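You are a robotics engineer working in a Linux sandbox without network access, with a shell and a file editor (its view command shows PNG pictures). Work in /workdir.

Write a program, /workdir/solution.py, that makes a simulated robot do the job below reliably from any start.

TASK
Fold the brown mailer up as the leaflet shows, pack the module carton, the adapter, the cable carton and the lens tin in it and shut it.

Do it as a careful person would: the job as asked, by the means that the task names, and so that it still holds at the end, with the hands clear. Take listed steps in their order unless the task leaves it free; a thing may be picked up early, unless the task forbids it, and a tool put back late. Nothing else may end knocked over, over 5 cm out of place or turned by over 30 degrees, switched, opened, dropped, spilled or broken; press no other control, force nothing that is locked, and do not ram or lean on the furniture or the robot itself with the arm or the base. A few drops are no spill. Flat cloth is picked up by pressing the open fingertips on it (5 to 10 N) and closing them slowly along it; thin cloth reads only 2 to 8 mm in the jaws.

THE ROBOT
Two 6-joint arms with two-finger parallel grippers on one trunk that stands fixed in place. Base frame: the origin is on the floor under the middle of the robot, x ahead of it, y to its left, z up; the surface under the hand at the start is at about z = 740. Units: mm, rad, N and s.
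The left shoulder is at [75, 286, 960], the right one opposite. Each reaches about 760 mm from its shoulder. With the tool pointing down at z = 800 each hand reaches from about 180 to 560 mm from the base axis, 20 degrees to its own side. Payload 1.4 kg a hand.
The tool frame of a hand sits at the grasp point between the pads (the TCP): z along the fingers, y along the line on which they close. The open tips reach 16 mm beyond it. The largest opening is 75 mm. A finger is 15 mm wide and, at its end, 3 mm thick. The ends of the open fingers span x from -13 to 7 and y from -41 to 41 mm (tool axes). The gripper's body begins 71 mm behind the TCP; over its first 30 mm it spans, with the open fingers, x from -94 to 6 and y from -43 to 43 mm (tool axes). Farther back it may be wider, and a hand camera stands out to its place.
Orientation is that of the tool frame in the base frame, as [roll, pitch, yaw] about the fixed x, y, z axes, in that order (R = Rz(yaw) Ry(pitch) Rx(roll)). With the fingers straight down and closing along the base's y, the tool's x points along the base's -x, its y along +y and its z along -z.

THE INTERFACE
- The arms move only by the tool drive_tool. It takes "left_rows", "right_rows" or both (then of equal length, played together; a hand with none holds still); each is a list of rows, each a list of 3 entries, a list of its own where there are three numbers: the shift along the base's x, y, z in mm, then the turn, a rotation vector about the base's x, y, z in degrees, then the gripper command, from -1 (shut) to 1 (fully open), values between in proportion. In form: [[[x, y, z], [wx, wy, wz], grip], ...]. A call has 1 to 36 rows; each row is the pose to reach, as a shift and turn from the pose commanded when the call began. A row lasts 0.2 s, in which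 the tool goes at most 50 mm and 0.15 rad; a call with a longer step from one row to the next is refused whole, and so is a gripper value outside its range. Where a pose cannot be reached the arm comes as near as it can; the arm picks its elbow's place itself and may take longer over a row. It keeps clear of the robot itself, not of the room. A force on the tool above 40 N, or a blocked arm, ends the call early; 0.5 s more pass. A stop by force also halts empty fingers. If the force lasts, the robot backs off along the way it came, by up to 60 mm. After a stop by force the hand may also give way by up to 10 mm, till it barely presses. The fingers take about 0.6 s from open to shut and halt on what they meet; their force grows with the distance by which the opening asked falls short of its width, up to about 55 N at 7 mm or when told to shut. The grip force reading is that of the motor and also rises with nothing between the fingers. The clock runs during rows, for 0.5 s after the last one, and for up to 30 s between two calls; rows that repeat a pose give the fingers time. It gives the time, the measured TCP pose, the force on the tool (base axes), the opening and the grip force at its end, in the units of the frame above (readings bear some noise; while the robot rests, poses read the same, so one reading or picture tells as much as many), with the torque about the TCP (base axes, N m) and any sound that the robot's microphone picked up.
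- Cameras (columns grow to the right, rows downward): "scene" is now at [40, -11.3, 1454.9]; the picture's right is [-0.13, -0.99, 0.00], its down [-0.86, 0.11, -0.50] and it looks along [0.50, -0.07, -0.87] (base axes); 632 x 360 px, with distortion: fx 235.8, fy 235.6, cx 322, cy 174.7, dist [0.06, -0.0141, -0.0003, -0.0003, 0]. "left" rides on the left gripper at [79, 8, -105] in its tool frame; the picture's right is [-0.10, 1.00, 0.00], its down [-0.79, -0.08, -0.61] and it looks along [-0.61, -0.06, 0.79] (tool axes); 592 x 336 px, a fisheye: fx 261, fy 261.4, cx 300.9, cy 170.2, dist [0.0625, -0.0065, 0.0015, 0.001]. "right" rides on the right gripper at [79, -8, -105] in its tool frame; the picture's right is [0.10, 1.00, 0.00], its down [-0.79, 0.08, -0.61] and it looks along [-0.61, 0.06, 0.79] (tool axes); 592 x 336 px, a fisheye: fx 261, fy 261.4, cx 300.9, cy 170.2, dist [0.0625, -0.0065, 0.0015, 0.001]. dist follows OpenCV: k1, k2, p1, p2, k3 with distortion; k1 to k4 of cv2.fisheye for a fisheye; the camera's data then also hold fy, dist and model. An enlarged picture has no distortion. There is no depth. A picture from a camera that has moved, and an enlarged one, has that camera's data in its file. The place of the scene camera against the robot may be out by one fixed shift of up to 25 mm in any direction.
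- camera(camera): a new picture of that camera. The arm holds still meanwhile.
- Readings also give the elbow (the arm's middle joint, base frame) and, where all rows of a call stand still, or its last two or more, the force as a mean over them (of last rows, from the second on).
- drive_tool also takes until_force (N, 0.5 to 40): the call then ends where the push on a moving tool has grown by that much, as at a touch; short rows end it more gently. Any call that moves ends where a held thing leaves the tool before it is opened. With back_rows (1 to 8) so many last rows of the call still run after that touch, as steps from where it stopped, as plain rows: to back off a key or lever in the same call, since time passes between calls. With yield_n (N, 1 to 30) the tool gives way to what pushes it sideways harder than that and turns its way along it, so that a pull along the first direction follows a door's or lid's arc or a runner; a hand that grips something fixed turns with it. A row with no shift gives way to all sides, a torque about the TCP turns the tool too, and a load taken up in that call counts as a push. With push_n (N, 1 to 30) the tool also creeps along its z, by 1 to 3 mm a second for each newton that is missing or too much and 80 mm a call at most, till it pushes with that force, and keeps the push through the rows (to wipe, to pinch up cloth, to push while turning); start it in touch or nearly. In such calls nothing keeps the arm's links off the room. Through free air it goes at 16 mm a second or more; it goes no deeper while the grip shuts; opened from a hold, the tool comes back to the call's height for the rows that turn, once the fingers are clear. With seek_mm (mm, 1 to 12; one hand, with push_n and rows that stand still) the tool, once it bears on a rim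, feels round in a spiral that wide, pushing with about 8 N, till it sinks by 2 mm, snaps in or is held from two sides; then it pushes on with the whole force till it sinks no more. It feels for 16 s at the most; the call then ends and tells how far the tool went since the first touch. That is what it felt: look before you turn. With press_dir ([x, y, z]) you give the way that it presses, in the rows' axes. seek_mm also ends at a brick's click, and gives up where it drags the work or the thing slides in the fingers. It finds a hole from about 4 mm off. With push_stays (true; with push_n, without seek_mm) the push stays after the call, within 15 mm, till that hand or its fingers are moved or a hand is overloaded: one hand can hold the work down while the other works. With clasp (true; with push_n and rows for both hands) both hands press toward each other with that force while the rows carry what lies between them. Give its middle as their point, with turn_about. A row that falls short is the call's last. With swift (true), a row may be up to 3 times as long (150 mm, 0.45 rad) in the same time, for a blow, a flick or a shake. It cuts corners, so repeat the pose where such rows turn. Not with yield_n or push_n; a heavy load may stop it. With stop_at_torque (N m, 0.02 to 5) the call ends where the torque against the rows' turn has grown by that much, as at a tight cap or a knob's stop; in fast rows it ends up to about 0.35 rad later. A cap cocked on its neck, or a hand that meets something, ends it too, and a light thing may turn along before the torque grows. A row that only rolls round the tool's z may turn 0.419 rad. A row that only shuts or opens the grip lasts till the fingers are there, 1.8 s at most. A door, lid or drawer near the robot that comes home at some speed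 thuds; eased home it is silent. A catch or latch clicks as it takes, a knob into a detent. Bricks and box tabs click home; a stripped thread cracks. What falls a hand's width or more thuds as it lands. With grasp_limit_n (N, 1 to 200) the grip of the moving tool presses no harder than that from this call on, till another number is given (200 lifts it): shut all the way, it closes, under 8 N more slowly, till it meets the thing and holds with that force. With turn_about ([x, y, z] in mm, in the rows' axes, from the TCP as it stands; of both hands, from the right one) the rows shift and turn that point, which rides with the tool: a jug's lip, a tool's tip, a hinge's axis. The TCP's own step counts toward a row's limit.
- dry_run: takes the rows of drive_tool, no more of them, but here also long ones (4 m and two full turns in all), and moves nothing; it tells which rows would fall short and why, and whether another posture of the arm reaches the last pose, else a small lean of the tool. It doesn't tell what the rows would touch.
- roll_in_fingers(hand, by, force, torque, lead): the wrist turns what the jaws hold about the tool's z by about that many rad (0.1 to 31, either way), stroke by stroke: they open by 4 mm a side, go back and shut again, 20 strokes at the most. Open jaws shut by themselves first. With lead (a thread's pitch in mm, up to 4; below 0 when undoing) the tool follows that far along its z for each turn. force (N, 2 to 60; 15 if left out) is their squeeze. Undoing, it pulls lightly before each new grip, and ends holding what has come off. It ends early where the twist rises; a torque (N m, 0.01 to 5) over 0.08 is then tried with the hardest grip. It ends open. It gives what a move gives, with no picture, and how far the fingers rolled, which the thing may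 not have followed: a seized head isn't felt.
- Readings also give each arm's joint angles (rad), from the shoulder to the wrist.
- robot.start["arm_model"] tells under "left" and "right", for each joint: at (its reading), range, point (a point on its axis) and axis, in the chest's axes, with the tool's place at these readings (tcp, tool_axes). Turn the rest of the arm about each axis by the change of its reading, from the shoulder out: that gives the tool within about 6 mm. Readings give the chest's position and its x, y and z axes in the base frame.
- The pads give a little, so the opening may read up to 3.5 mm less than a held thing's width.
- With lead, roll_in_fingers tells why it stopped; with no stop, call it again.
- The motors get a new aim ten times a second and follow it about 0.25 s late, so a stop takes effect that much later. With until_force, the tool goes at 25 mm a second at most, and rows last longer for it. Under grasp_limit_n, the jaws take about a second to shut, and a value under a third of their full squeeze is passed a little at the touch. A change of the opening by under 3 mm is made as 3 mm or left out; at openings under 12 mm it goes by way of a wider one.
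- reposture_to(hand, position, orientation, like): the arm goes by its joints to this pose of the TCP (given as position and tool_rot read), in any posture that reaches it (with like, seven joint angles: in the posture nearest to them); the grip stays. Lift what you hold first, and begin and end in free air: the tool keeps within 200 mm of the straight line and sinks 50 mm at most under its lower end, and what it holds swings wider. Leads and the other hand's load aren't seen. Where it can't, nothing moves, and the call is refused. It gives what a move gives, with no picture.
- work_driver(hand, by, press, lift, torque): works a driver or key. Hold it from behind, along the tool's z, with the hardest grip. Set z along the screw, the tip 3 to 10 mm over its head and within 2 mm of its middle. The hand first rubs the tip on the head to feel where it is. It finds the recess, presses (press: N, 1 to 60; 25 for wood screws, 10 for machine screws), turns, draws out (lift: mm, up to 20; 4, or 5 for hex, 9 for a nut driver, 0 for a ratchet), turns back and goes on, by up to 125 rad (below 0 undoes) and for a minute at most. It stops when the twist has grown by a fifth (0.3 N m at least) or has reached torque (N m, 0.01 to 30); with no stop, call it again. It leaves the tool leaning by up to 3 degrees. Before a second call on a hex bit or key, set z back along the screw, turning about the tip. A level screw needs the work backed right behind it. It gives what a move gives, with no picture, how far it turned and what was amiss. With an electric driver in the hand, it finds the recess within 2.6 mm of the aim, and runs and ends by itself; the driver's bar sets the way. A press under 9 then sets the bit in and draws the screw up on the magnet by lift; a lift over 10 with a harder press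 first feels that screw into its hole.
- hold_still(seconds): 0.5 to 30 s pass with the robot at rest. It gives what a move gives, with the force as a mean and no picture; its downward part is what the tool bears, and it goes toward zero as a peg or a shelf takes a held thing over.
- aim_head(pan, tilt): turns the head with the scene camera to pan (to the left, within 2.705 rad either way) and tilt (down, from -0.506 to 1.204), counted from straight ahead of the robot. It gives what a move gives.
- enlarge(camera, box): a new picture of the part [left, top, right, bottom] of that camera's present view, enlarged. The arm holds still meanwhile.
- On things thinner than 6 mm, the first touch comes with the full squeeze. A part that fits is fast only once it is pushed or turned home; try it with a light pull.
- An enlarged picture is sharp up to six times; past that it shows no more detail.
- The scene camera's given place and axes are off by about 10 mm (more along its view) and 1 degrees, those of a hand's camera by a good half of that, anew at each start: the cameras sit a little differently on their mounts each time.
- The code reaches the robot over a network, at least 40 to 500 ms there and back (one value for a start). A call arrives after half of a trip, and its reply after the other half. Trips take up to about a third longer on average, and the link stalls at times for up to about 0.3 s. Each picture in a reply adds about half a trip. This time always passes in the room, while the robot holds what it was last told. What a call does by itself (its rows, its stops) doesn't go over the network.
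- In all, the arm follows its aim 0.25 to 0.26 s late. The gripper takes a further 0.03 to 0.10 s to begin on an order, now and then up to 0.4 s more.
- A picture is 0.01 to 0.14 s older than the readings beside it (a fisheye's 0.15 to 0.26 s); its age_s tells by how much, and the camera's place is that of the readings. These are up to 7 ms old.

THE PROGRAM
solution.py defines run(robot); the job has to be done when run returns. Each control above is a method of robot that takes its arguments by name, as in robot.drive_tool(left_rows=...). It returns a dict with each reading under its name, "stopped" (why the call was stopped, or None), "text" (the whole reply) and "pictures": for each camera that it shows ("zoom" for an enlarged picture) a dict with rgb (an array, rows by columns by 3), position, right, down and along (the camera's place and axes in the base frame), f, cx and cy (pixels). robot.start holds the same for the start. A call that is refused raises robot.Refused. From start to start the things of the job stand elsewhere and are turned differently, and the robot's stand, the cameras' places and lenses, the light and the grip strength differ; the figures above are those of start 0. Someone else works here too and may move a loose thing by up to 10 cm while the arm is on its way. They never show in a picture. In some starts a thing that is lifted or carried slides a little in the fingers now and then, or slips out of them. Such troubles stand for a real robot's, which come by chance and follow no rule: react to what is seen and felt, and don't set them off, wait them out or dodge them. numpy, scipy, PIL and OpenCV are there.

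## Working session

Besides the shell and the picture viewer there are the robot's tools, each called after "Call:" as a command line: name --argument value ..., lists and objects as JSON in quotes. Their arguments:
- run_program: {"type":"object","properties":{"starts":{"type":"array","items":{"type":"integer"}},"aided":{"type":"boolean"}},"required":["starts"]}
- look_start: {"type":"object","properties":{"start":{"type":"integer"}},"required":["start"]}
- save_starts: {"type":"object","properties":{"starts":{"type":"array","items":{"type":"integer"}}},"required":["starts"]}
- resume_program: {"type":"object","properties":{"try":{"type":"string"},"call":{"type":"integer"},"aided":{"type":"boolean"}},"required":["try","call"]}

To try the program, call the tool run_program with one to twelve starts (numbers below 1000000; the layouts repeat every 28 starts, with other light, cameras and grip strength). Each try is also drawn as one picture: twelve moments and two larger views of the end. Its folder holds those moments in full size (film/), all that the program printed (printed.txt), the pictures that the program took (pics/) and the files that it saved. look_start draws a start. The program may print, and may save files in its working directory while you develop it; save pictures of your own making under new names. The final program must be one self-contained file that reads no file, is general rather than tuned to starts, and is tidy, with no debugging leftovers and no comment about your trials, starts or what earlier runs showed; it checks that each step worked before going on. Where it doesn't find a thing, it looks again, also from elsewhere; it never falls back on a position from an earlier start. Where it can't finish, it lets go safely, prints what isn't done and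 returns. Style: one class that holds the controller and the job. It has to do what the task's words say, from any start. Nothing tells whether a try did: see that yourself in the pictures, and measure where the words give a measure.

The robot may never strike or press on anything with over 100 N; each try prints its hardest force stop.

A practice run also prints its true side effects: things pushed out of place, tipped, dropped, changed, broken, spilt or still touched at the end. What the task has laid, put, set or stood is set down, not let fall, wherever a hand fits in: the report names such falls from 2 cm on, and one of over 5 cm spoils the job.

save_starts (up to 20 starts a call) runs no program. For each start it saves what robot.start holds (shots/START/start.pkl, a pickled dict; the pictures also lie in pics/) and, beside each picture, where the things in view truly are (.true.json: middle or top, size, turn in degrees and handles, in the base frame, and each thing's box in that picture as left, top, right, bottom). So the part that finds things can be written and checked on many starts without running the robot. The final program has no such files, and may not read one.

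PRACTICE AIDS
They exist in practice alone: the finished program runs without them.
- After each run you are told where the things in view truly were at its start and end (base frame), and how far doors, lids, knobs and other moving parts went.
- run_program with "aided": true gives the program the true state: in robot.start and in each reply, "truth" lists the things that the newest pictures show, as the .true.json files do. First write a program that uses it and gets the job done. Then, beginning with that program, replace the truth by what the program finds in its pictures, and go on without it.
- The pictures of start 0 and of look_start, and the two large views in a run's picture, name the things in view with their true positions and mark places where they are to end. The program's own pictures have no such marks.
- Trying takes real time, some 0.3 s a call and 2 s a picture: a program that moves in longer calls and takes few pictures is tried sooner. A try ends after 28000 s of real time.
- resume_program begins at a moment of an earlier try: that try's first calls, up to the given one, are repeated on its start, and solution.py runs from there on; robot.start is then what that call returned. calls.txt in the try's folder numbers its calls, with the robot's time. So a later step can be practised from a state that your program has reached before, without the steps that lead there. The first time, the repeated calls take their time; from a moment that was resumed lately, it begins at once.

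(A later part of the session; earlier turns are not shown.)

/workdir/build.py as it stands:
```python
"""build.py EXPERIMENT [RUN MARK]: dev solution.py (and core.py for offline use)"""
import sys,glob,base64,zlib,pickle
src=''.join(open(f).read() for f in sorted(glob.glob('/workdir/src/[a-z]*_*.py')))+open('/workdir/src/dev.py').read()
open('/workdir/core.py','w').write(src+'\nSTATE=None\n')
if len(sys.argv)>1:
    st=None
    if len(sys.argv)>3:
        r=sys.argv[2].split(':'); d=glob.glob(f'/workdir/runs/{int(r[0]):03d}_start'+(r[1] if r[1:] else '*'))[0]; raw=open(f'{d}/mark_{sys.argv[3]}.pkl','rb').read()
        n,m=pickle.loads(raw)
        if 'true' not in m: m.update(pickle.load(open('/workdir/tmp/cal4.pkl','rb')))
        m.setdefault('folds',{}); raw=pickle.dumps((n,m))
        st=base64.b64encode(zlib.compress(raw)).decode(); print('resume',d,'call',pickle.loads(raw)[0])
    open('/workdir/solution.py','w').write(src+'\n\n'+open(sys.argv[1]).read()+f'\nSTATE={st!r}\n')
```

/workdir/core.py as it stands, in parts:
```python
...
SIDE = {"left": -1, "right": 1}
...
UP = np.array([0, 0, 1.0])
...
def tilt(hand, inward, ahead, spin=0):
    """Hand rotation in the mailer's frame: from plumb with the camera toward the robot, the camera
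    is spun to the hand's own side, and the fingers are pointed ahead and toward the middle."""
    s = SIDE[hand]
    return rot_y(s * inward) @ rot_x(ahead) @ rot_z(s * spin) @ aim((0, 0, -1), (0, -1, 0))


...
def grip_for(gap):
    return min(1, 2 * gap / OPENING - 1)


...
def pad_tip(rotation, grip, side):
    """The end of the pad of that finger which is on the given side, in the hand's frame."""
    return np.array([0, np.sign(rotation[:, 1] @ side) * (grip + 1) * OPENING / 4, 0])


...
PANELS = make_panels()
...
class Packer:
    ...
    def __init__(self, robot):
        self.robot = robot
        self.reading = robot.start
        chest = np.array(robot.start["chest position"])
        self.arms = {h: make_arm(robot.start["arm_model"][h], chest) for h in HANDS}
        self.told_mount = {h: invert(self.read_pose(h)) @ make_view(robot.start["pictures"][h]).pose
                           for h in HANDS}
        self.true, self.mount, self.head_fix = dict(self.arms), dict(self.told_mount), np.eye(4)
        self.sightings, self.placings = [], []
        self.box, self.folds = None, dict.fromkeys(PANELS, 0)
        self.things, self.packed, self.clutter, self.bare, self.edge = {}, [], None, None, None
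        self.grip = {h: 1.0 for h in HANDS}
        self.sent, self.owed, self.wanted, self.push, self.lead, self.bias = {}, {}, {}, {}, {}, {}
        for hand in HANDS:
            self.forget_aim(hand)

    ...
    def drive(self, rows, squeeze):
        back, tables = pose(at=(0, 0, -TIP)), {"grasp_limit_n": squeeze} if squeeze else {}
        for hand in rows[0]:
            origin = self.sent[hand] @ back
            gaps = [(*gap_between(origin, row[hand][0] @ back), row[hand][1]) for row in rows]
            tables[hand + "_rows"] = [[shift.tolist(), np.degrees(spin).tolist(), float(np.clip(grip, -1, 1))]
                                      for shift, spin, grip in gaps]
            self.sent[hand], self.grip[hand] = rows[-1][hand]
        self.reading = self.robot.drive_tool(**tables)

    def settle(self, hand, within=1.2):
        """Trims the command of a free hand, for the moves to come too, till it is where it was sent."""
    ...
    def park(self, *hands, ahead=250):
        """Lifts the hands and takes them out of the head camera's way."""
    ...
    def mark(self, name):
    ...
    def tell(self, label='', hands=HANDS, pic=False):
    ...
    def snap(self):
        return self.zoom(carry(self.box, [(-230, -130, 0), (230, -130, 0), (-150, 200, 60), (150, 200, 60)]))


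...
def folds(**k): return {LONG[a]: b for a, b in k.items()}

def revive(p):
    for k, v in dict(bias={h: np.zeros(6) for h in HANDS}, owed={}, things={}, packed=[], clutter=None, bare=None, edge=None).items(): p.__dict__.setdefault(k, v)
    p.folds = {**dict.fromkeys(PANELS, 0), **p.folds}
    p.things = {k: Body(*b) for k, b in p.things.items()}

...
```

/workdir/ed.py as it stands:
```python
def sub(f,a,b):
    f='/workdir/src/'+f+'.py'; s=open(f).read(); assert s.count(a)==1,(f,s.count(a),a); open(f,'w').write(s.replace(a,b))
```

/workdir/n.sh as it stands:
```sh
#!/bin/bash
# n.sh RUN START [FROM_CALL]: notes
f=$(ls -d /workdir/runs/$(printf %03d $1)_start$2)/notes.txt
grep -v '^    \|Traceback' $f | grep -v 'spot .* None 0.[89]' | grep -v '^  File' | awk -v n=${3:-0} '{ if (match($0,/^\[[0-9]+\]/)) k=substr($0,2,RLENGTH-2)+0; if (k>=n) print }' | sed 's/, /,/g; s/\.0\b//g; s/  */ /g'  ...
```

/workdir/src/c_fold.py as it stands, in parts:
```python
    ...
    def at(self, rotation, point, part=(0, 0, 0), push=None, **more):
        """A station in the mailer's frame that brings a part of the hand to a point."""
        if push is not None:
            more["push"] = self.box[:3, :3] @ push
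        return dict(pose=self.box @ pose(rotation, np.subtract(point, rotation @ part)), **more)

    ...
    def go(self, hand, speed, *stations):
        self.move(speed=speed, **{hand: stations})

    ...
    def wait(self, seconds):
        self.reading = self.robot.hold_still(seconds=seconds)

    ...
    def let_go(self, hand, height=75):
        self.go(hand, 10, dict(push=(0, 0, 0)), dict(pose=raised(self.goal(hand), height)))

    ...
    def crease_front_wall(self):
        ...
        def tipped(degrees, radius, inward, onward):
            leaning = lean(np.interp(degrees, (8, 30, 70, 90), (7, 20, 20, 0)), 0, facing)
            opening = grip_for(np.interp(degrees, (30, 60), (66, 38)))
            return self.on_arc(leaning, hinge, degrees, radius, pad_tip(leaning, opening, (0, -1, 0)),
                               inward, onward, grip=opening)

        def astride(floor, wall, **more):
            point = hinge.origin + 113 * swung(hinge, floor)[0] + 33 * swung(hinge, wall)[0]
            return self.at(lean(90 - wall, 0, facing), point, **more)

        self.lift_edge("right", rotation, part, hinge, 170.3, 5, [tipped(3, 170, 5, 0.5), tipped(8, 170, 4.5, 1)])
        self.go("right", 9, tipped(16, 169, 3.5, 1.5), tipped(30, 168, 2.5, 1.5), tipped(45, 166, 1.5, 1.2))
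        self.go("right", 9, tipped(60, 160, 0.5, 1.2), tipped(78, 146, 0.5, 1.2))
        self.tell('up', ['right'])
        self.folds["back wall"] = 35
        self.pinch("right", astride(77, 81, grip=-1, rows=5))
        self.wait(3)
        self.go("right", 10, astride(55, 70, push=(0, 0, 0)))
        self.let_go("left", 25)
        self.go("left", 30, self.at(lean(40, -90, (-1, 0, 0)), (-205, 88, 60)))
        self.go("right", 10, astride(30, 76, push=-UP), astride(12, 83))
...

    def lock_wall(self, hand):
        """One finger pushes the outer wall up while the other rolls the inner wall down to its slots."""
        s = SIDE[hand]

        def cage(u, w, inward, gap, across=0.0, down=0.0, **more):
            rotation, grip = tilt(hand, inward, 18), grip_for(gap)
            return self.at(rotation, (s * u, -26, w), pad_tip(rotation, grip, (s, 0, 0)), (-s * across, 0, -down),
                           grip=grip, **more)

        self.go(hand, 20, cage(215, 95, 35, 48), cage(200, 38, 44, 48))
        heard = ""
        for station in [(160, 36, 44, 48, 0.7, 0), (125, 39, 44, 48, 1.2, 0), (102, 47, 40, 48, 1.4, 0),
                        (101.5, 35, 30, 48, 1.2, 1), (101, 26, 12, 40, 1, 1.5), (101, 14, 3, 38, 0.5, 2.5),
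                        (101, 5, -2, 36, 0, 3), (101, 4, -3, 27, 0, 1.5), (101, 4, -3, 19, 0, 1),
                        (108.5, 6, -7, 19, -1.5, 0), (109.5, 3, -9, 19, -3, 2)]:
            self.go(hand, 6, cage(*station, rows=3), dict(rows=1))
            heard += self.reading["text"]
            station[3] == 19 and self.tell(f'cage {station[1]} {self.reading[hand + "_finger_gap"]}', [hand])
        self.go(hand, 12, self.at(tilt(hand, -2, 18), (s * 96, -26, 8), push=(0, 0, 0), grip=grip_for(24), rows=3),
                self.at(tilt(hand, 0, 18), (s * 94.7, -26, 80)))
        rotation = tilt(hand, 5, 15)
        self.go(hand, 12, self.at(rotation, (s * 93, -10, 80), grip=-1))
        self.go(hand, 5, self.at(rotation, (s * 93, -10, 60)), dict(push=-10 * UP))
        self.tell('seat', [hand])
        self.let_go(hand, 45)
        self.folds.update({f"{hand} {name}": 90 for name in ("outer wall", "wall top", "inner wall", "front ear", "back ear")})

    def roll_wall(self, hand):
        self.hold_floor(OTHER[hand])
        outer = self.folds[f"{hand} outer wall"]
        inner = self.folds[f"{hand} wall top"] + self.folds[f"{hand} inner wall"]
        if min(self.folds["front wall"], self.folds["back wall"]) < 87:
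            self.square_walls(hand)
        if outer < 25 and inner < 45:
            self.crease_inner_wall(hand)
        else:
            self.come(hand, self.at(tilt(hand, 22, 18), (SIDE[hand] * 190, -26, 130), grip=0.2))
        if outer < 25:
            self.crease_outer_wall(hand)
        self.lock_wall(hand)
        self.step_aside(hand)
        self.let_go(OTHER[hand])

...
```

```bash
cd /workdir && ./n.sh 60 21
```

```text
[139] 7 4.5 6 169/10/3 168/10/3 168/10/3 168/10/3
[148] 7 6.5 6 166/10/3 166/11/3 166/11/3 166/11/4
[157] 0 4.5 6 166/10/3 166/10/3 166/10/3 166/10/3
[166] 0 6.5 6 164/10/3 164/10/3 164/10/3 164/10/3
[175] -6 6.5 6 162/10/3 162/10/3 162/10/3 162/10/3
[184] 7 6.5 14 162/11/3 162/11/3 162/11/3 162/11/4
[193] 0 6.5 14 161/10/3 161/10/3 161/10/3 161/10/3
[202] 12 6.5 6 160/11/4 160/11/4 160/11/4 160/11/4
[211] 7 4.5 6 161/10/3 161/10/3 161/11/3 161/11/3
[220] 7 6.5 6 160/10/3 160/10/3 161/11/4 161/11/4
[229] 0 4.5 6 160/10/3 160/10/3 161/10/3 161/10/3
[238] 0 6.5 6 159/10/3 159/10/3 159/10/3 159/10/3
[247] -6 6.5 6 158/10/3 158/10/3 158/10/3 158/10/3
[256] 7 6.5 14 158/11/4 158/11/4 158/11/4 158/11/4
[265] 0 6.5 14 158/10/3 158/10/3 158/10/3 158/10/3
[274] 12 6.5 6 157/11/3 157/11/3 157/11/3 157/11/3
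```

```bash
cd /workdir && python3 - <<'E'
from ed import sub
sub('c_fold','''[tipped(3, 170, 5, 0.5), tipped(8, 170, 4.5, 1)])
        self.go("right", 9, tipped(16, 169, 3.5, 1.5), tipped(30, 168, 2.5, 1.5), tipped(45, 166, 1.5, 1.2))
        self.go("right", 9, tipped(60, 160, 0.5, 1.2), tipped(78, 146, 0.5, 1.2))''','''[tipped(3, 170, 6, 0.5), tipped(12, 170, 6, 1), tipped(24, 169, 5.5, 1.5)])
        self.go("right", 9, tipped(35, 168, 4, 1.5), tipped(47, 166, 2.5, 1.2))
        self.tell('47', [])
        self.go("right", 9, tipped(60, 160, 0.8, 1.2), tipped(78, 146, 0.5, 1.2))''')
sub('c_fold',"hinge, 170.3, 5,","hinge, 170.3, 6,")
sub('c_fold',"(8, 30, 70, 90), (7, 20, 20, 0)","(24, 47, 70, 90), (7, 20, 20, 0)")
sub('c_fold',"(30, 60), (66, 38)","(35, 60), (66, 38)")
sub('b_ctl','''        self.reading = self.robot.drive_tool(**tables)
''','''        self.reading = self.robot.drive_tool(**tables)
        self.clicks += "click" in self.reading["text"]
''')
sub('b_ctl','''        self.box, self.folds = None, dict.fromkeys(PANELS, 0)''','''        self.box, self.folds, self.clicks = None, dict.fromkeys(PANELS, 0), 0''')
sub('dev',"owed={},","clicks=0, owed={},")
s=open('src/c_fold.py').read()
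a=s.index('    def lock_wall('); b=s.index('    def roll_wall(')
s=s[:a]+'''    def astride_wall(self, hand, u, w, inward, gap, across=0.0, down=0.0):
        s, rotation, grip = SIDE[hand], tilt(hand, inward, 18), grip_for(gap)
        return self.at(rotation, (s * u, -26, w), pad_tip(rotation, grip, (s, 0, 0)), (-s * across, 0, -down),
                       grip=grip, rows=3)

    def cage_wall(self, hand):
        """One finger pushes the outer wall up while the other rolls the inner wall down."""
        self.go(hand, 20, self.astride_wall(hand, 215, 95, 35, 48), self.astride_wall(hand, 200, 38, 44, 48))
        for station in [(160, 36, 44, 48, 0.7, 0), (125, 39, 44, 48, 1.2, 0), (102, 47, 40, 48, 1.4, 0),
                        (101.5, 35, 30, 48, 1.2, 1), (101, 26, 12, 40, 1, 1.5), (101, 14, 3, 38, 0.5, 2.5),
                        (101, 5, -2, 36, 0, 3), (101, 4, -3, 27, 0, 1.5), (101, 4, -3, 19, 0, 1)]:
            self.go(hand, 6, self.astride_wall(hand, *station), dict(rows=1))
        self.tell('caged', [hand])
        self.mark('caged_' + hand)

    def lock_wall(self, hand):
        """Squeezes the inner wall's foot over its slots till the tabs click in."""
        s, clicks = SIDE[hand], self.clicks
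        for station in [(101, 4, -3, 13, 0, 1), (102.5, 4, -8, 13, 0, 1), (102.5, 2, -8, 13, 0, 4), (103.5, 2, -11, 13, 0, 5)]:
            if self.clicks == clicks:
                self.go(hand, 6, self.astride_wall(hand, *station), dict(rows=1))
                self.tell(f'cage {station} {self.reading[hand + "_finger_gap"]} {self.reading[hand + "_gripper_force"]}', [hand])
        self.go(hand, 12, dict(grip=grip_for(23), rows=3), self.astride_wall(hand, 106, 6, -2, 23),
                self.astride_wall(hand, 106, 80, 0, 23))
        rotation = tilt(hand, 5, 15)
        self.go(hand, 12, self.at(rotation, (s * 93, -10, 80), grip=-1))
        self.go(hand, 5, self.at(rotation, (s * 93, -10, 60)), dict(push=-10 * UP))
        self.tell('seat', [hand])
        self.let_go(hand, 45)
        self.folds.update({f"{hand} {name}": 90 for name in ("outer wall", "wall top", "inner wall", "front ear", "back ear")})

'''+s[b:]
s=s.replace("        self.lock_wall(hand)\n","        self.cage_wall(hand)\n        self.lock_wall(hand)\n")
open('src/c_fold.py','w').write(s)
E
cat > x.py <<'E'
def experiment(p):
    p.roll_wall('left'); p.park(); p.wait(5); p.snap(); p.tell('end',[])
E
python3 build.py x.py 59 the_left_ears
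```

```text
resume /workdir/runs/059_start21 call 262
```

Call:
resume_program --try "059_start21" --call 262 --aided true

```text
start 21: the program ran to its end; ended at 694 s after 52 calls; force stops 0; side effects: none; picture: runs/061_start21/film.png
truly, at the start (base frame, mm): brown mailer middle [389.0, -119.0, 741.0], turned -108.0 degrees; module carton middle [498.0, 149.0, 752.0], turned -65.0 degrees; brown mailer inside top [393.0, -120.0, 743.0], turned -108.0 degrees; adapter middle [727.0, 163.0, 749.0], turned 147.0 degrees; cable carton middle [517.0, -385.0, 748.0], turned -88.0 degrees; lens tin middle [450.0, -445.0, 750.0], turned -79.0 degrees; power lead middle [405.0, 452.0, 742.0]; power lead middle [405.0, 357.0, 742.0]; brown mailer right outer wall middle [351.0, -240.0, 741.0], turned to -0.0 degrees (shut 90.0, open 0.0); power plug middle [519.0, 428.0, 746.0], turned -90.0 degrees; power plug middle [519.0, 477.0, 746.0], turned -90.0 degrees; brown mailer right wall top middle [341.0, -271.0, 741.0], turned to 0.0 degrees (shut 90.0, open 0.0); brown mailer right front ear middle [273.0, -208.0, 741.0], turned to -0.0 degrees (shut 90.0, open 0.0); power plug middle [519.0, 382.0, 746.0], turned -90.0 degrees; power plug middle [519.0, 525.0, 746.0], turned -90.0 degrees; brown mailer right inner wall middle [331.0, -301.0, 741.0], turned to 0.0 degrees (shut 90.0, open 0.0)
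truly, at the end (base frame, mm): brown mailer middle [425.0, 12.0, 741.0], turned -86.0 degrees; module carton middle [581.0, 311.0, 752.0], turned -89.0 degrees; brown mailer inside top [429.0, 12.0, 743.0], turned -86.0 degrees; adapter middle [618.0, 220.0, 749.0], turned 170.0 degrees; cable carton middle [517.0, -385.0, 748.0], turned -88.0 degrees; lens tin middle [450.0, -445.0, 750.0], turned -79.0 degrees; power lead middle [405.0, 452.0, 742.0]; power lead middle [405.0, 357.0, 742.0]; power plug middle [519.0, 428.0, 746.0], turned -90.0 degrees; power plug middle [519.0, 382.0, 746.0], turned -90.0 degrees; power plug middle [519.0, 477.0, 746.0], turned -90.0 degrees; power plug middle [519.0, 333.0, 746.0], turned -90.0 degrees; power plug middle [519.0, 525.0, 746.0], turned -90.0 degrees; brown mailer right inner wall middle [437.0, -179.0, 742.0], turned to -0.0 degrees (shut 90.0, open 0.0); brown mailer left lid wing middle [476.0, 124.0, 855.0], turned to -1.4 degrees (shut 90.0, open 0.0); brown mailer left wall top middle [418.0, 107.0, 800.0], turned to 83.4 degrees (shut 90.0, open 0.0)
truly, parts that move: brown mailer right outer wall turns from 90 (shut) to 0 (open) degrees: -0 at the start, -0 to 0.6 on the way, 0.2 at the end; brown mailer right wall top turns from 90 (shut) to 0 (open) degrees: 0 at the start, -0.1 to 0 on the way, -0.1 at the end; brown mailer right front ear turns from 90 (shut) to 0 (open) degrees: -0 at the start, -13.6 to 147.5 on the way, 84 at the end; brown mailer right inner wall turns from 90 (shut) to 0 (open) degrees: 0 at the start, 0 to 0 on the way, -0 at the end; brown mailer left inner wall turns from 90 (shut) to 0 (open) degrees: 0 at the start, -1.7 to 108.6 on the way, 95.9 at the end; brown mailer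 left wall top turns from 90 (shut) to 0 (open) degrees: 0 at the start, 0 to 113.1 on the way, 83.4 at the end; brown mailer left front ear turns from 90 (shut) to 0 (open) degrees: -0 at the start, -13.6 to 147.4 on the way, 89.5 at the end; brown mailer left back ear turns from 90 (shut) to 0 (open) degrees: 0 at the start, -18.1 to 154.8 on the way, 89.5 at the end
real time 100 cpu 2
```

```bash
cd /workdir && sed -i 's/| cut -c1/| sed -E "s\/ (lbe|rbe|lfe|rfe)=(8[3-9]|90)\\b\/\/g" | cut -c1/' n.sh && ./n.sh 61 21
```

```text
[272] squared: B=85 F=84 L=6
[275] edge: | l at[-220,-32,-1] err[4,-2,0] F[-9,-2,2]
[276] lifted 68 63.5 52.7: B=85 F=84 lT=7
[278] edge: | l at[-221,-34,-1] err[3,-3,-1] F[-9,-3,2]
[279] lifted 68 64.4 61.5: B=85 F=84 L=6 lI=15 lO=2 lT=41
[283] creased: B=85 F=84 lI=4 lT=64
[288] carried: B=84 F=84 L=6 lI=2 lT=55
[300] caged: lI=100 lO=90 lT=72 | l at[-90,-26,4] err[2,0,1] F[2,2,-1]
MARK caged_left call 300 clock 663.1
[302] cage (101,4,-3,13,0,1) 12.4 3.6: lI=108 lT=70 | l at[-93,-25,4] err[1,1,0] F[0,1,0]
[303] cage (102.5,4,-8,13,0,1) 12.8 7: lT=72 | l at[-95,-26,4] err[1,0,1] F[-4,-1,3]
[304] cage (102.5,2,-8,13,0,4) 13 7.9: lT=73 | l at[-95,-26,3] err[1,0,2] F[-2,-1,7]
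[305] cage (103.5,2,-11,13,0,5) 14.5 16.5: lI=103 lT=77 | l at[-95,-27,3] err[2,-1,2] F[-6,-2,8]
[306] SOUND heard: click,click
[308] seat: B=86 F=88 lI=96 lT=83 | l at[-93,-6,60] err[0,4,0] F[2,3,11]
[314] end: lT=83
```

```bash
cd /workdir; ls; wc -l src/*; cat build.py; cat ed.py; cat n.sh; cat lg.py; cat x.py
```

```text
a1.py
a2.py
a3.py
a4.py
a5.py
build.py
c1.py
c2.py
c3.py
c4.py
c5.py
c6.py
core.py
e1.py
ed.py
fake.py
g3.py
geo.py
lg.py
lib.py
model.py
mont.py
n.sh
off.py
off2.py
opt.py
pics
reach.py
runs
shots
solution.py
src
start0
t.py
t1.py
t2.py
tmp
v.py
vz.py
x.py
x1.py
x2.py
   407 src/a_head.py
   173 src/aa_card.py
   196 src/ab_items.py
   327 src/b_ctl.py
   432 src/c_fold.py
   246 src/d_pack.py
    99 src/dev.py
    97 src/e_slide.py
    73 src/f_job.py
  2050 total
"""build.py EXPERIMENT [RUN MARK]: dev solution.py (and core.py for offline use)"""
import sys,glob,base64,zlib,pickle
src=''.join(open(f).read() for f in sorted(glob.glob('/workdir/src/[a-z]*_*.py')))+open('/workdir/src/dev.py').read()
open('/workdir/core.py','w').write(src+'\nSTATE=None\n')
if len(sys.argv)>1:
    st=None
    if len(sys.argv)>3:
        r=sys.argv[2].split(':'); d=glob.glob(f'/workdir/runs/{int(r[0]):03d}_start'+(r[1] if r[1:] else '*'))[0]; raw=open(f'{d}/mark_{sys.argv[3]}.pkl','rb').read()
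        n,m=pickle.loads(raw)
        if 'true' not in m: m.update(pickle.load(open('/workdir/tmp/cal4.pkl','rb')))
        m.setdefault('folds',{}); raw=pickle.dumps((n,m))
        st=base64.b64encode(zlib.compress(raw)).decode(); print('resume',d,'call',pickle.loads(raw)[0])
    open('/workdir/solution.py','w').write(src+'\n\n'+open(sys.argv[1]).read()+f'\nSTATE={st!r}\n')
def sub(f,a,b):
    f='/workdir/src/'+f+'.py'; s=open(f).read(); assert s.count(a)==1,(f,s.count(a),a); open(f,'w').write(s.replace(a,b))
#!/bin/bash
# n.sh RUN START [FROM_CALL]: notes
f=$(ls -d /workdir/runs/$(printf %03d $1)_start$2)/notes.txt
grep -v '^    \|Traceback' $f | grep -v 'spot .* None 0.[89]' | grep -v '^  File' | awk -v n=${3:-0} '{ if (match($0,/^\[[0-9]+\]/)) k=substr($0,2,RLENGTH-2)+0; if (k>=n) print }' | sed 's/, /,/g; s/\.0\b//g; s/  */ /g' | sed -E "s/ (lbe|rbe|lfe|rfe)=(8[3-9]|90)\b//g" | cut -c1-${W:-170}
import pickle,sys,glob,numpy as np
np.set_printoptions(precision=1,suppress=True,linewidth=200)
def load(r,s): return {n:(name,k,rep) for n,name,k,rep in pickle.load(open(f'/workdir/runs/{int(r):03d}_start{s}/log.pkl','rb'))}
if __name__=='__main__':
    L=load(*sys.argv[1:3])
    for n in range(int(sys.argv[3]),int(sys.argv[4])+1):
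        name,k,r=L[n]
        print(n,name[:5],{a[0]:len(b) for a,b in k.items() if 'rows' in a},*[f"| {h[0]} {np.array(r[h+'_position'])} F{np.array(r[h+'_force'])} g{r[h+'_finger_gap']}" for h in('left','right') if h+'_position' in r])
def experiment(p):
    p.roll_wall('left'); p.park(); p.wait(5); p.snap(); p.tell('end',[])
```

```bash
cd /workdir; cat src/a_head.py
```

```text
"""Folds a roll-end mailer from its flat blank, packs four things in it and shuts it.

Lengths are in mm and angles in degrees, but for joint angles and rotation vectors (rad).
A pose is a 4x4 matrix. A hand's pose is that of its fingertips. The mailer's frame has its
origin in the middle of the floor panel, u along the front wall, v toward the lid and w up.
"""
import re
from collections import namedtuple
from itertools import islice, product

import cv2
import numpy as np
from scipy.ndimage import maximum_filter1d
from scipy.optimize import least_squares
from scipy.spatial.transform import Rotation

HANDS = ("left", "right")
SIDE = {"left": -1, "right": 1}
OTHER = {"left": "right", "right": "left"}
JOINTS = [0, 1, 3, 4, 5, 6]
TIP = 16.0
TABLE = 740.0
LAG = np.radians([0.33, 0.45, 0.45, 0.45, 0.4, 0.35])     # a joint trails its command by this much
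PLAY = 0.0022                                             # rad, in each gear
STIFFNESS = np.array([80.0, 80.0, 80.0, 10.0, 10.0, 10.0])  # N m / rad, of the motors
FLEX = np.array([0.69, 0.69, 0.69, 6.2, 6.2, 6.2]) / 1000   # rad / N m, of the gears
WEIGHTS = np.array([14.4, 9.6, 4.6, 3.9, 7.8])              # N, of the links from the upper arm out
OPENING = 76.0
CARD = 3.0
UP = np.array([0, 0, 1.0])

HALF_OUTLINE = [
    (0, -102.8), (5.5, -104.3), (9.5, -108.3), (11, -113.8), (95, -113.8), (95, -112.2),
    (121.6, -110.3), (146.3, -96.3), (146.3, -63), (142.8, -59.3), (142.8, -58), (156.2, -58),
    (156.2, -53.8), (218, -50.8), (218, -41), (220.8, -38.5), (220.8, -21), (218, -18.5),
    (218, 18.5), (220.8, 21), (220.8, 38.5), (218, 41), (218, 50.8), (156.2, 53.8), (156.2, 58),
    (142.8, 58), (142.8, 59.3), (146.3, 63), (146.3, 96.5), (121.6, 110.6), (95, 112.5),
    (95, 114.7), (87.3, 114.7), (87.3, 117.3), (94.8, 118.4), (102.8, 122.2), (110.6, 128.2),
    (120.2, 138.6), (127.4, 148.8), (135.6, 163.4), (135.6, 200.6), (87.3, 217.8), (87.3, 224.2),
    (82.3, 224.2), (82.3, 254), (80.6, 263), (76, 270), (69.6, 274.4), (61, 276.2)]
OUTLINE = np.array(HALF_OUTLINE + [(-u, v) for u, v in HALF_OUTLINE[:0:-1]], float)
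BLANK_MIDDLE, BLANK_RADIUS = np.array([0, 56.0, 0]), 145.0

# Where the hands look at the blank from: inward, ahead and spin as in tilt(), then u, v and w.
SURVEY = [(40, -10, -60, 200, -70, 80), (0, -10, 0, 130, -50, 100), (-10, 10, 110, 180, -110, 80),
          (60, -10, 80, 160, 10, 80), (60, -10, 30, 120, 60, 90), (50, 40, -20, 130, -10, 90),
          (10, 60, -10, 130, 30, 80), (20, 70, 80, 180, 80, 170)]

Arm = namedtuple("Arm", "at limits points axes tip")
View = namedtuple("View", "rgb pose focal centre dist model")
Crease = namedtuple("Crease", "origin out up")
Panel = namedtuple("Panel", "parent crease corners sides rim along")
Thing = namedtuple("Thing", "size paint round hand berth")
Body = namedtuple("Body", "size round place")
Grasp = namedtuple("Grasp", "frame tip width")
Push = namedtuple("Push", "landing bearing length shift turn")

# Colours as logarithms of red and of blue over green, less those of the mat.
PAINTS = {"mat": (0, 0), "card": (0.44, -0.12), "white": (0.25, 0.18), "blue": (-0.18, 0.58),
          "yellow": (0.38, -0.8), "green": (-0.26, -0.18), "red": (1.0, 0.1)}
THINGS = {"module carton": Thing((42, 66, 24), "white", False, "left", (-34, 26)),
          "adapter": Thing((40, 58, 18), "blue", False, "left", (-27, -21)),
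          "cable carton": Thing((38, 58, 17), "yellow", False, "right", (36, 27)),
          "lens tin": Thing((38, 38, 20), "green", True, "right", (36, -19))}

# Where the hands come near the table while they fold, in the mailer's frame.
HALF_ELBOW_ROOM = [(320, -170), (320, -75), (262, -75), (262, 130), (160, 130), (160, 290)]
MAP_CORNER, MAP_SIZE, MAP_STEP = np.array([150, -650]), (700, 1300), 2.5


class Trouble(Exception):
    """A step cannot be done."""


# ---------------------------------------------------------------- poses

def turn(vector):
    return cv2.Rodrigues(np.asarray(vector, float))[0]


def turn_vector(rotation):
    return Rotation.from_matrix(rotation).as_rotvec()


def rot_x(degrees):
    return turn([np.radians(degrees), 0, 0])


def rot_y(degrees):
    return turn([0, np.radians(degrees), 0])


def rot_z(degrees):
    return turn([0, 0, np.radians(degrees)])


def pose(rotation=np.eye(3), at=(0, 0, 0)):
    matrix = np.eye(4)
    matrix[:3, :3], matrix[:3, 3] = rotation, at
    return matrix


def invert(matrix):
    return pose(matrix[:3, :3].T, -matrix[:3, :3].T @ matrix[:3, 3])


def carry(matrix, points):
    return np.asarray(points, float) @ matrix[:3, :3].T + matrix[:3, 3]


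def nudge(six):
    return pose(turn(six[3:6]), six[:3])


def slide(u, v, degrees):
    return pose(rot_z(degrees), (u, v, 0))


def gap_between(start, end):
    """Shift and rotation vector that lead from one pose to another."""
    return end[:3, 3] - start[:3, 3], turn_vector(end[:3, :3] @ start[:3, :3].T)


def blend(start, end, share):
    shift, spin = gap_between(start, end)
    return pose(turn(spin * share) @ start[:3, :3], start[:3, 3] + shift * share)


def squared(matrix):
    left, _, right = np.linalg.svd(matrix)
    return left @ right


def unit(vector):
    vector = np.asarray(vector, float)
    return vector / (np.linalg.norm(vector, axis=-1, keepdims=True) + 1e-12)


def heading(matrix):
    return np.degrees(np.arctan2(matrix[1, 0], matrix[0, 0]))


def level(matrix):
    """The nearest pose of a card that lies on the table."""
    return pose(rot_z(heading(matrix)), (*matrix[:2, 3], TABLE + CARD / 2))


def wrap(degrees):
    return (degrees + 180) % 360 - 180


def aim(along, camera_side):
    """Hand rotation with the fingers along one direction and the camera toward another."""
    z = unit(along)
    y = unit(np.cross(z, camera_side))
    return np.column_stack([np.cross(y, z), y, z])


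def lean(degrees, toward, camera_side=None):
    """Hand rotation with the fingers off plumb, pointing to a bearing counted from v toward -u.
    The camera is level with the fingers on the robot's side, if no other side is given."""
    if camera_side is None:
        camera_side = rot_z(toward) @ (-np.sign(toward), 0, 0)
    return aim(rot_z(toward) @ rot_x(degrees) @ (0, 0, -1), camera_side)


def tilt(hand, inward, ahead, spin=0):
    """Hand rotation in the mailer's frame: from plumb with the camera toward the robot, the camera
    is spun to the hand's own side, and the fingers are pointed ahead and toward the middle."""
    s = SIDE[hand]
    return rot_y(s * inward) @ rot_x(ahead) @ rot_z(s * spin) @ aim((0, 0, -1), (0, -1, 0))


def swung(crease, degrees):
    """Direction from a crease along its panel at that fold, and the way the panel moves there."""
    c, s = np.cos(np.radians(degrees)), np.sin(np.radians(degrees))
    out, up = np.array(crease.out, float), np.array(crease.up, float)
    return c * out + s * up, c * up - s * out


def grip_for(gap):
    return min(1, 2 * gap / OPENING - 1)


def backed(tip, distance):
    return tip @ pose(at=(0, 0, -distance))


def raised(place, height):
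    return pose(at=(0, 0, height)) @ place


def hand_points(gap):
    """Points all over the fingers, the gripper's body and the camera, in the hand's frame."""
    sections = [(0, 6, 3), (12, 16, 4.5), (21, 24, 6), (32, 34, 9), (41, 44, 12), (52, 56, 16), (68, 94, 22)]
    fingers = [(x, side * (gap / 2 + y), -z) for z, width, thickness in sections
               for x in np.linspace(-width, 6, 2 + width // 14) for y in (0, thickness) for side in (1, -1)]
    body = [(x, y, -z) for x in range(-94, 7, 20) for y in np.linspace(-43, 43, 6) for z in (82, 111)]
    camera = [(x, y, -z) for x in (75, 97) for y in (-20, 0, 20) for z in (122, 146)]
    return np.array(fingers + body + camera)


def tip_corner(rotation, direction):
    """The point of the shut fingers' end that is foremost in a direction, in the hand's frame."""
    return np.clip(5 * np.asarray(direction, float) @ rotation, -1, 1) * (6, 3, 0)


def pad_tip(rotation, grip, side):
    """The end of the pad of that finger which is on the given side, in the hand's frame."""
    return np.array([0, np.sign(rotation[:, 1] @ side) * (grip + 1) * OPENING / 4, 0])


# ---------------------------------------------------------------- arms

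def make_arm(model, chest):
    tool = pose(squared(np.array(model["tool_axes"]).T), np.add(model["tcp"], chest))
    return Arm(np.array(model["at"])[JOINTS], np.array(model["range"])[JOINTS],
               np.array(model["point"])[JOINTS] + chest, unit(np.array(model["axis"])[JOINTS]),
               tool @ pose(at=(0, 0, TIP)))


def chain(arm, angles):
    """Fingertip pose, and a point on and the direction of each joint's axis."""
    link, points, axes = np.eye(4), np.empty((6, 3)), np.empty((6, 3))
    for i in range(6):
        points[i], axes[i] = carry(link, arm.points[i]), link[:3, :3] @ arm.axes[i]
        rotation = turn(arm.axes[i] * (angles[i] - arm.at[i]))
        link = link @ pose(rotation, arm.points[i] - rotation @ arm.points[i])
    return link @ arm.tip, points, axes


def forward(arm, angles):
    return chain(arm, angles)[0]


def jacobian(arm, angles):
    tip, points, axes = chain(arm, angles)
    return tip, np.vstack([np.cross(axes, tip[:3, 3] - points).T, axes.T])


def sag(arm, angles):
    """How far the links' weight turns each joint beyond its motor."""
    tip, points, axes = chain(arm, angles)
    centres = np.vstack([(points[1:4] + points[2:5]) / 2, carry(tip, [(-44, 0, -180), (-38, 0, -129)])])
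    borne = np.triu(np.ones((6, 5)), -1) * WEIGHTS
    lever = (borne @ centres - borne.sum(1)[:, None] * points) / 1000
    torque = axes[:, 1] * lever[:, 0] - axes[:, 0] * lever[:, 1]
    return FLEX * torque + PLAY * np.tanh(torque / 0.06)


def corrected(arm, errors):
    """The arm with its joints' zeros and the seat of its base put right."""
    middle = pose(at=(400, 0, 800))
    seat = middle @ nudge(errors[6:12]) @ invert(middle)
    return Arm(arm.at - errors[:6], arm.limits, carry(seat, arm.points), arm.axes @ seat[:3, :3].T,
               seat @ arm.tip)


def joint_room(arm, margin):
    """The joints' ranges less a margin; the elbow stays a little bent."""
    low, high = arm.limits[:, 0] + margin, arm.limits[:, 1] - margin
    low[2] = 0.3 + margin
    return low, high


def inverse(arm, goal, angles, margin=0.03):
    """Joint angles near the given ones that reach the goal, or None."""
    weight = np.array([1, 1, 1, 200, 200, 200.0])
    low, high = joint_room(arm, margin)
    for _ in range(40):
        tip, jac = jacobian(arm, angles)
        error = np.concatenate(gap_between(tip, goal)) * weight
        if np.abs(error).max() < 0.05:
            return angles
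        jac = jac * weight[:, None]
        step = np.linalg.solve(jac.T @ jac + 25 * np.eye(6), jac.T @ error)
        angles = np.clip(angles + step * min(1, 0.4 / np.abs(step).max()), low, high)
    return None


def nearly(arm, goal, angles, margin=0.03):
    """Joint angles that bring the fingertips to the goal with the hand up to 12 degrees off, or None."""
    room = joint_room(arm, margin)
    fit = least_squares(lambda x: np.concatenate(gap_between(forward(arm, x), goal)) * (1, 1, 1, 20, 20, 20),
                        np.clip(angles, *room), bounds=room, max_nfev=30)
    return fit.x if np.linalg.norm(fit.fun[:3]) < 1 and np.linalg.norm(fit.fun[3:]) < 4.2 else None


# ---------------------------------------------------------------- pictures

def make_view(picture):
    axes = squared(np.array([picture["right"], picture["down"], picture["along"]], float).T)
    return View(picture["rgb"], pose(axes, picture["position"]),
                np.array([picture["f"], picture.get("fy", picture["f"])]),
                np.array([picture["cx"], picture["cy"]]), picture.get("dist"), picture.get("model"))


def project(view, points, camera=None):
    """Pixels of points in the base frame."""
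    local = carry(invert(view.pose if camera is None else camera), points)
    k = view.dist
    if view.model == "fisheye":
        radius = np.hypot(local[..., 0], local[..., 1]) + 1e-9
        t = np.arctan2(radius, local[..., 2])
        bent = t * (1 + t**2 * (k[0] + t**2 * (k[1] + t**2 * (k[2] + t**2 * k[3]))))
        flat = local[..., :2] * (bent / radius)[..., None]
    else:
        flat = local[..., :2] / np.maximum(local[..., 2:], 1e-3)
        if view.model:
            r2 = np.minimum((flat**2).sum(-1, keepdims=True), 4)
            flat = flat * (1 + k[0] * r2 + k[1] * r2**2 + k[4] * r2**3)
    return flat * view.focal + view.centre


def sample(image, pixels):
    pixels = np.clip(pixels, -1e4, 1e4).astype(np.float32)
    return cv2.remap(image, pixels[..., 0], pixels[..., 1], cv2.INTER_LINEAR)


def top_view(view, corner, size, step, height):
    """The picture laid on a level plane; rows run along x and columns along y."""
    x, y = np.meshgrid(np.arange(0, size[0], step), np.arange(0, size[1], step), indexing="ij")
    grid = np.stack([x + corner[0], y + corner[1], np.full(x.shape, height)], -1)
    return sample(view.rgb, project(view, grid))


def card_map(rgb):
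    """+1 on brown card, -1 on the green mat, 0 elsewhere."""
    r, g, b = np.moveaxis(rgb.astype(np.float32), -1, 0)
    total = r + g + b + 30
    brown = ((r - g) / total > 0.015) & ((g - b) / total > 0.02) & (b > 0.35 * r) & (total > 150)
    green = ((g - r) / total > 0.03) & (g > b) & (total > 110)
    return brown.astype(np.float32) - green


def outline_marks(polygon, step=5.0):
    """Points along an anticlockwise outline, with its direction and outward normal there."""
    points, along = [], []
    for start, end in zip(polygon, np.roll(polygon, -1, 0)):
        length = np.linalg.norm(end - start)
        if length >= 7:
            count = max(1, int((length - 3) / step))
            shares = (1.5 + (length - 3) * (np.arange(count) + 0.5) / count) / length
            points += [start + (end - start) * share for share in shares]
            along += [(end - start) / length] * count
    points, along = np.array(points), np.array(along)
    zero = np.zeros(len(points))
    return np.c_[points, zero], np.c_[along, zero], np.c_[along[:, 1], -along[:, 0], zero]


def find_card_edges(view, points, along, outward, reach):
    """Looks across each expected edge for a step from card to mat."""
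    pixels = project(view, points)
    tangent = project(view, points + along) - pixels
    normal = unit(np.c_[tangent[:, 1], -tangent[:, 0]])
    normal *= np.sign((normal * (project(view, points + outward) - pixels)).sum(1))[:, None]
    steps = np.arange(-reach - 4, reach + 4.01, 0.5)
    image = cv2.GaussianBlur(view.rgb.astype(np.float32), (0, 0), 0.7)
    strip = sample(image, pixels[:, None] + normal[:, None] * steps[None, :, None])
    kind = card_map(strip)
    fall = strip[:, 6:-10, 0] - strip[:, 10:-6, 0]
    score = fall / (strip[:, 6:-10, 0] + 20) * (kind[:, 2:-14] > 0) * (kind[:, 16:] < 0)
    rows, best = np.arange(len(points)), score.argmax(1)
    found = (score[rows, best] > 0.05) & (best > 0) & (best < score.shape[1] - 1)
    best = np.clip(best, 1, score.shape[1] - 2)
    a, b, c = (fall[rows, best + k] for k in (-1, 0, 1))
    offset = steps[8:-8][best] + 0.5 * np.clip(0.5 * (a - c) / np.minimum(a - 2 * b + c, -1e-6), -1, 1)
    return found, (pixels + normal * offset[:, None])[found], normal[found]


def blank_marks(blank):
    points, along, outward = outline_marks(OUTLINE)
    return (carry(blank, points + (0, 0, CARD / 2)), along @ blank[:3, :3].T,
            outward @ blank[:3, :3].T)


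def locate_camera(view, blank, search=True):
    """The camera's pose as the flat blank shows it, with the covariance of that; or None."""
    points, along, outward = blank_marks(blank)
    kind = cv2.GaussianBlur(card_map(view.rgb), (0, 0), 2)
    probes = np.stack([points - 7 * outward, points + 7 * outward])
    swings = np.radians(np.arange(-12, 12.1, 1.5))

    def contrast(camera):
        inside, outside = sample(kind, project(view, probes, camera))
        return (np.maximum(inside, 0) * np.maximum(-outside, 0)).sum()

    if search:
        view = view._replace(pose=max((view.pose @ pose(turn([a, b, c])) for a in swings for b in swings
                                       for c in swings[4:-4:2]), key=contrast))
    for reach in np.array([14, 10, 6, 3, 3]) * max(1, view.focal[0] / 400):
        found, pixels, normal = find_card_edges(view, points, along, outward, round(reach))
        if found.sum() < 50:
            return None

        def misfit(six):
            seen = project(view, points[found], view.pose @ nudge(six))
            return np.r_[((seen - pixels) * normal).sum(1), six[:3] * 0.03, six[3:] * 6]

        fit = least_squares(misfit, np.zeros(6), loss="cauchy", f_scale=max(0.5, reach / 6),
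                            x_scale=[1, 1, 1, 0.01, 0.01, 0.01])
        view = view._replace(pose=view.pose @ nudge(fit.x))
    if np.median(np.abs(fit.fun)) > 0.5:
        return None
    return view.pose, np.linalg.inv(fit.jac.T @ fit.jac + 1e-6 * np.eye(6))
```

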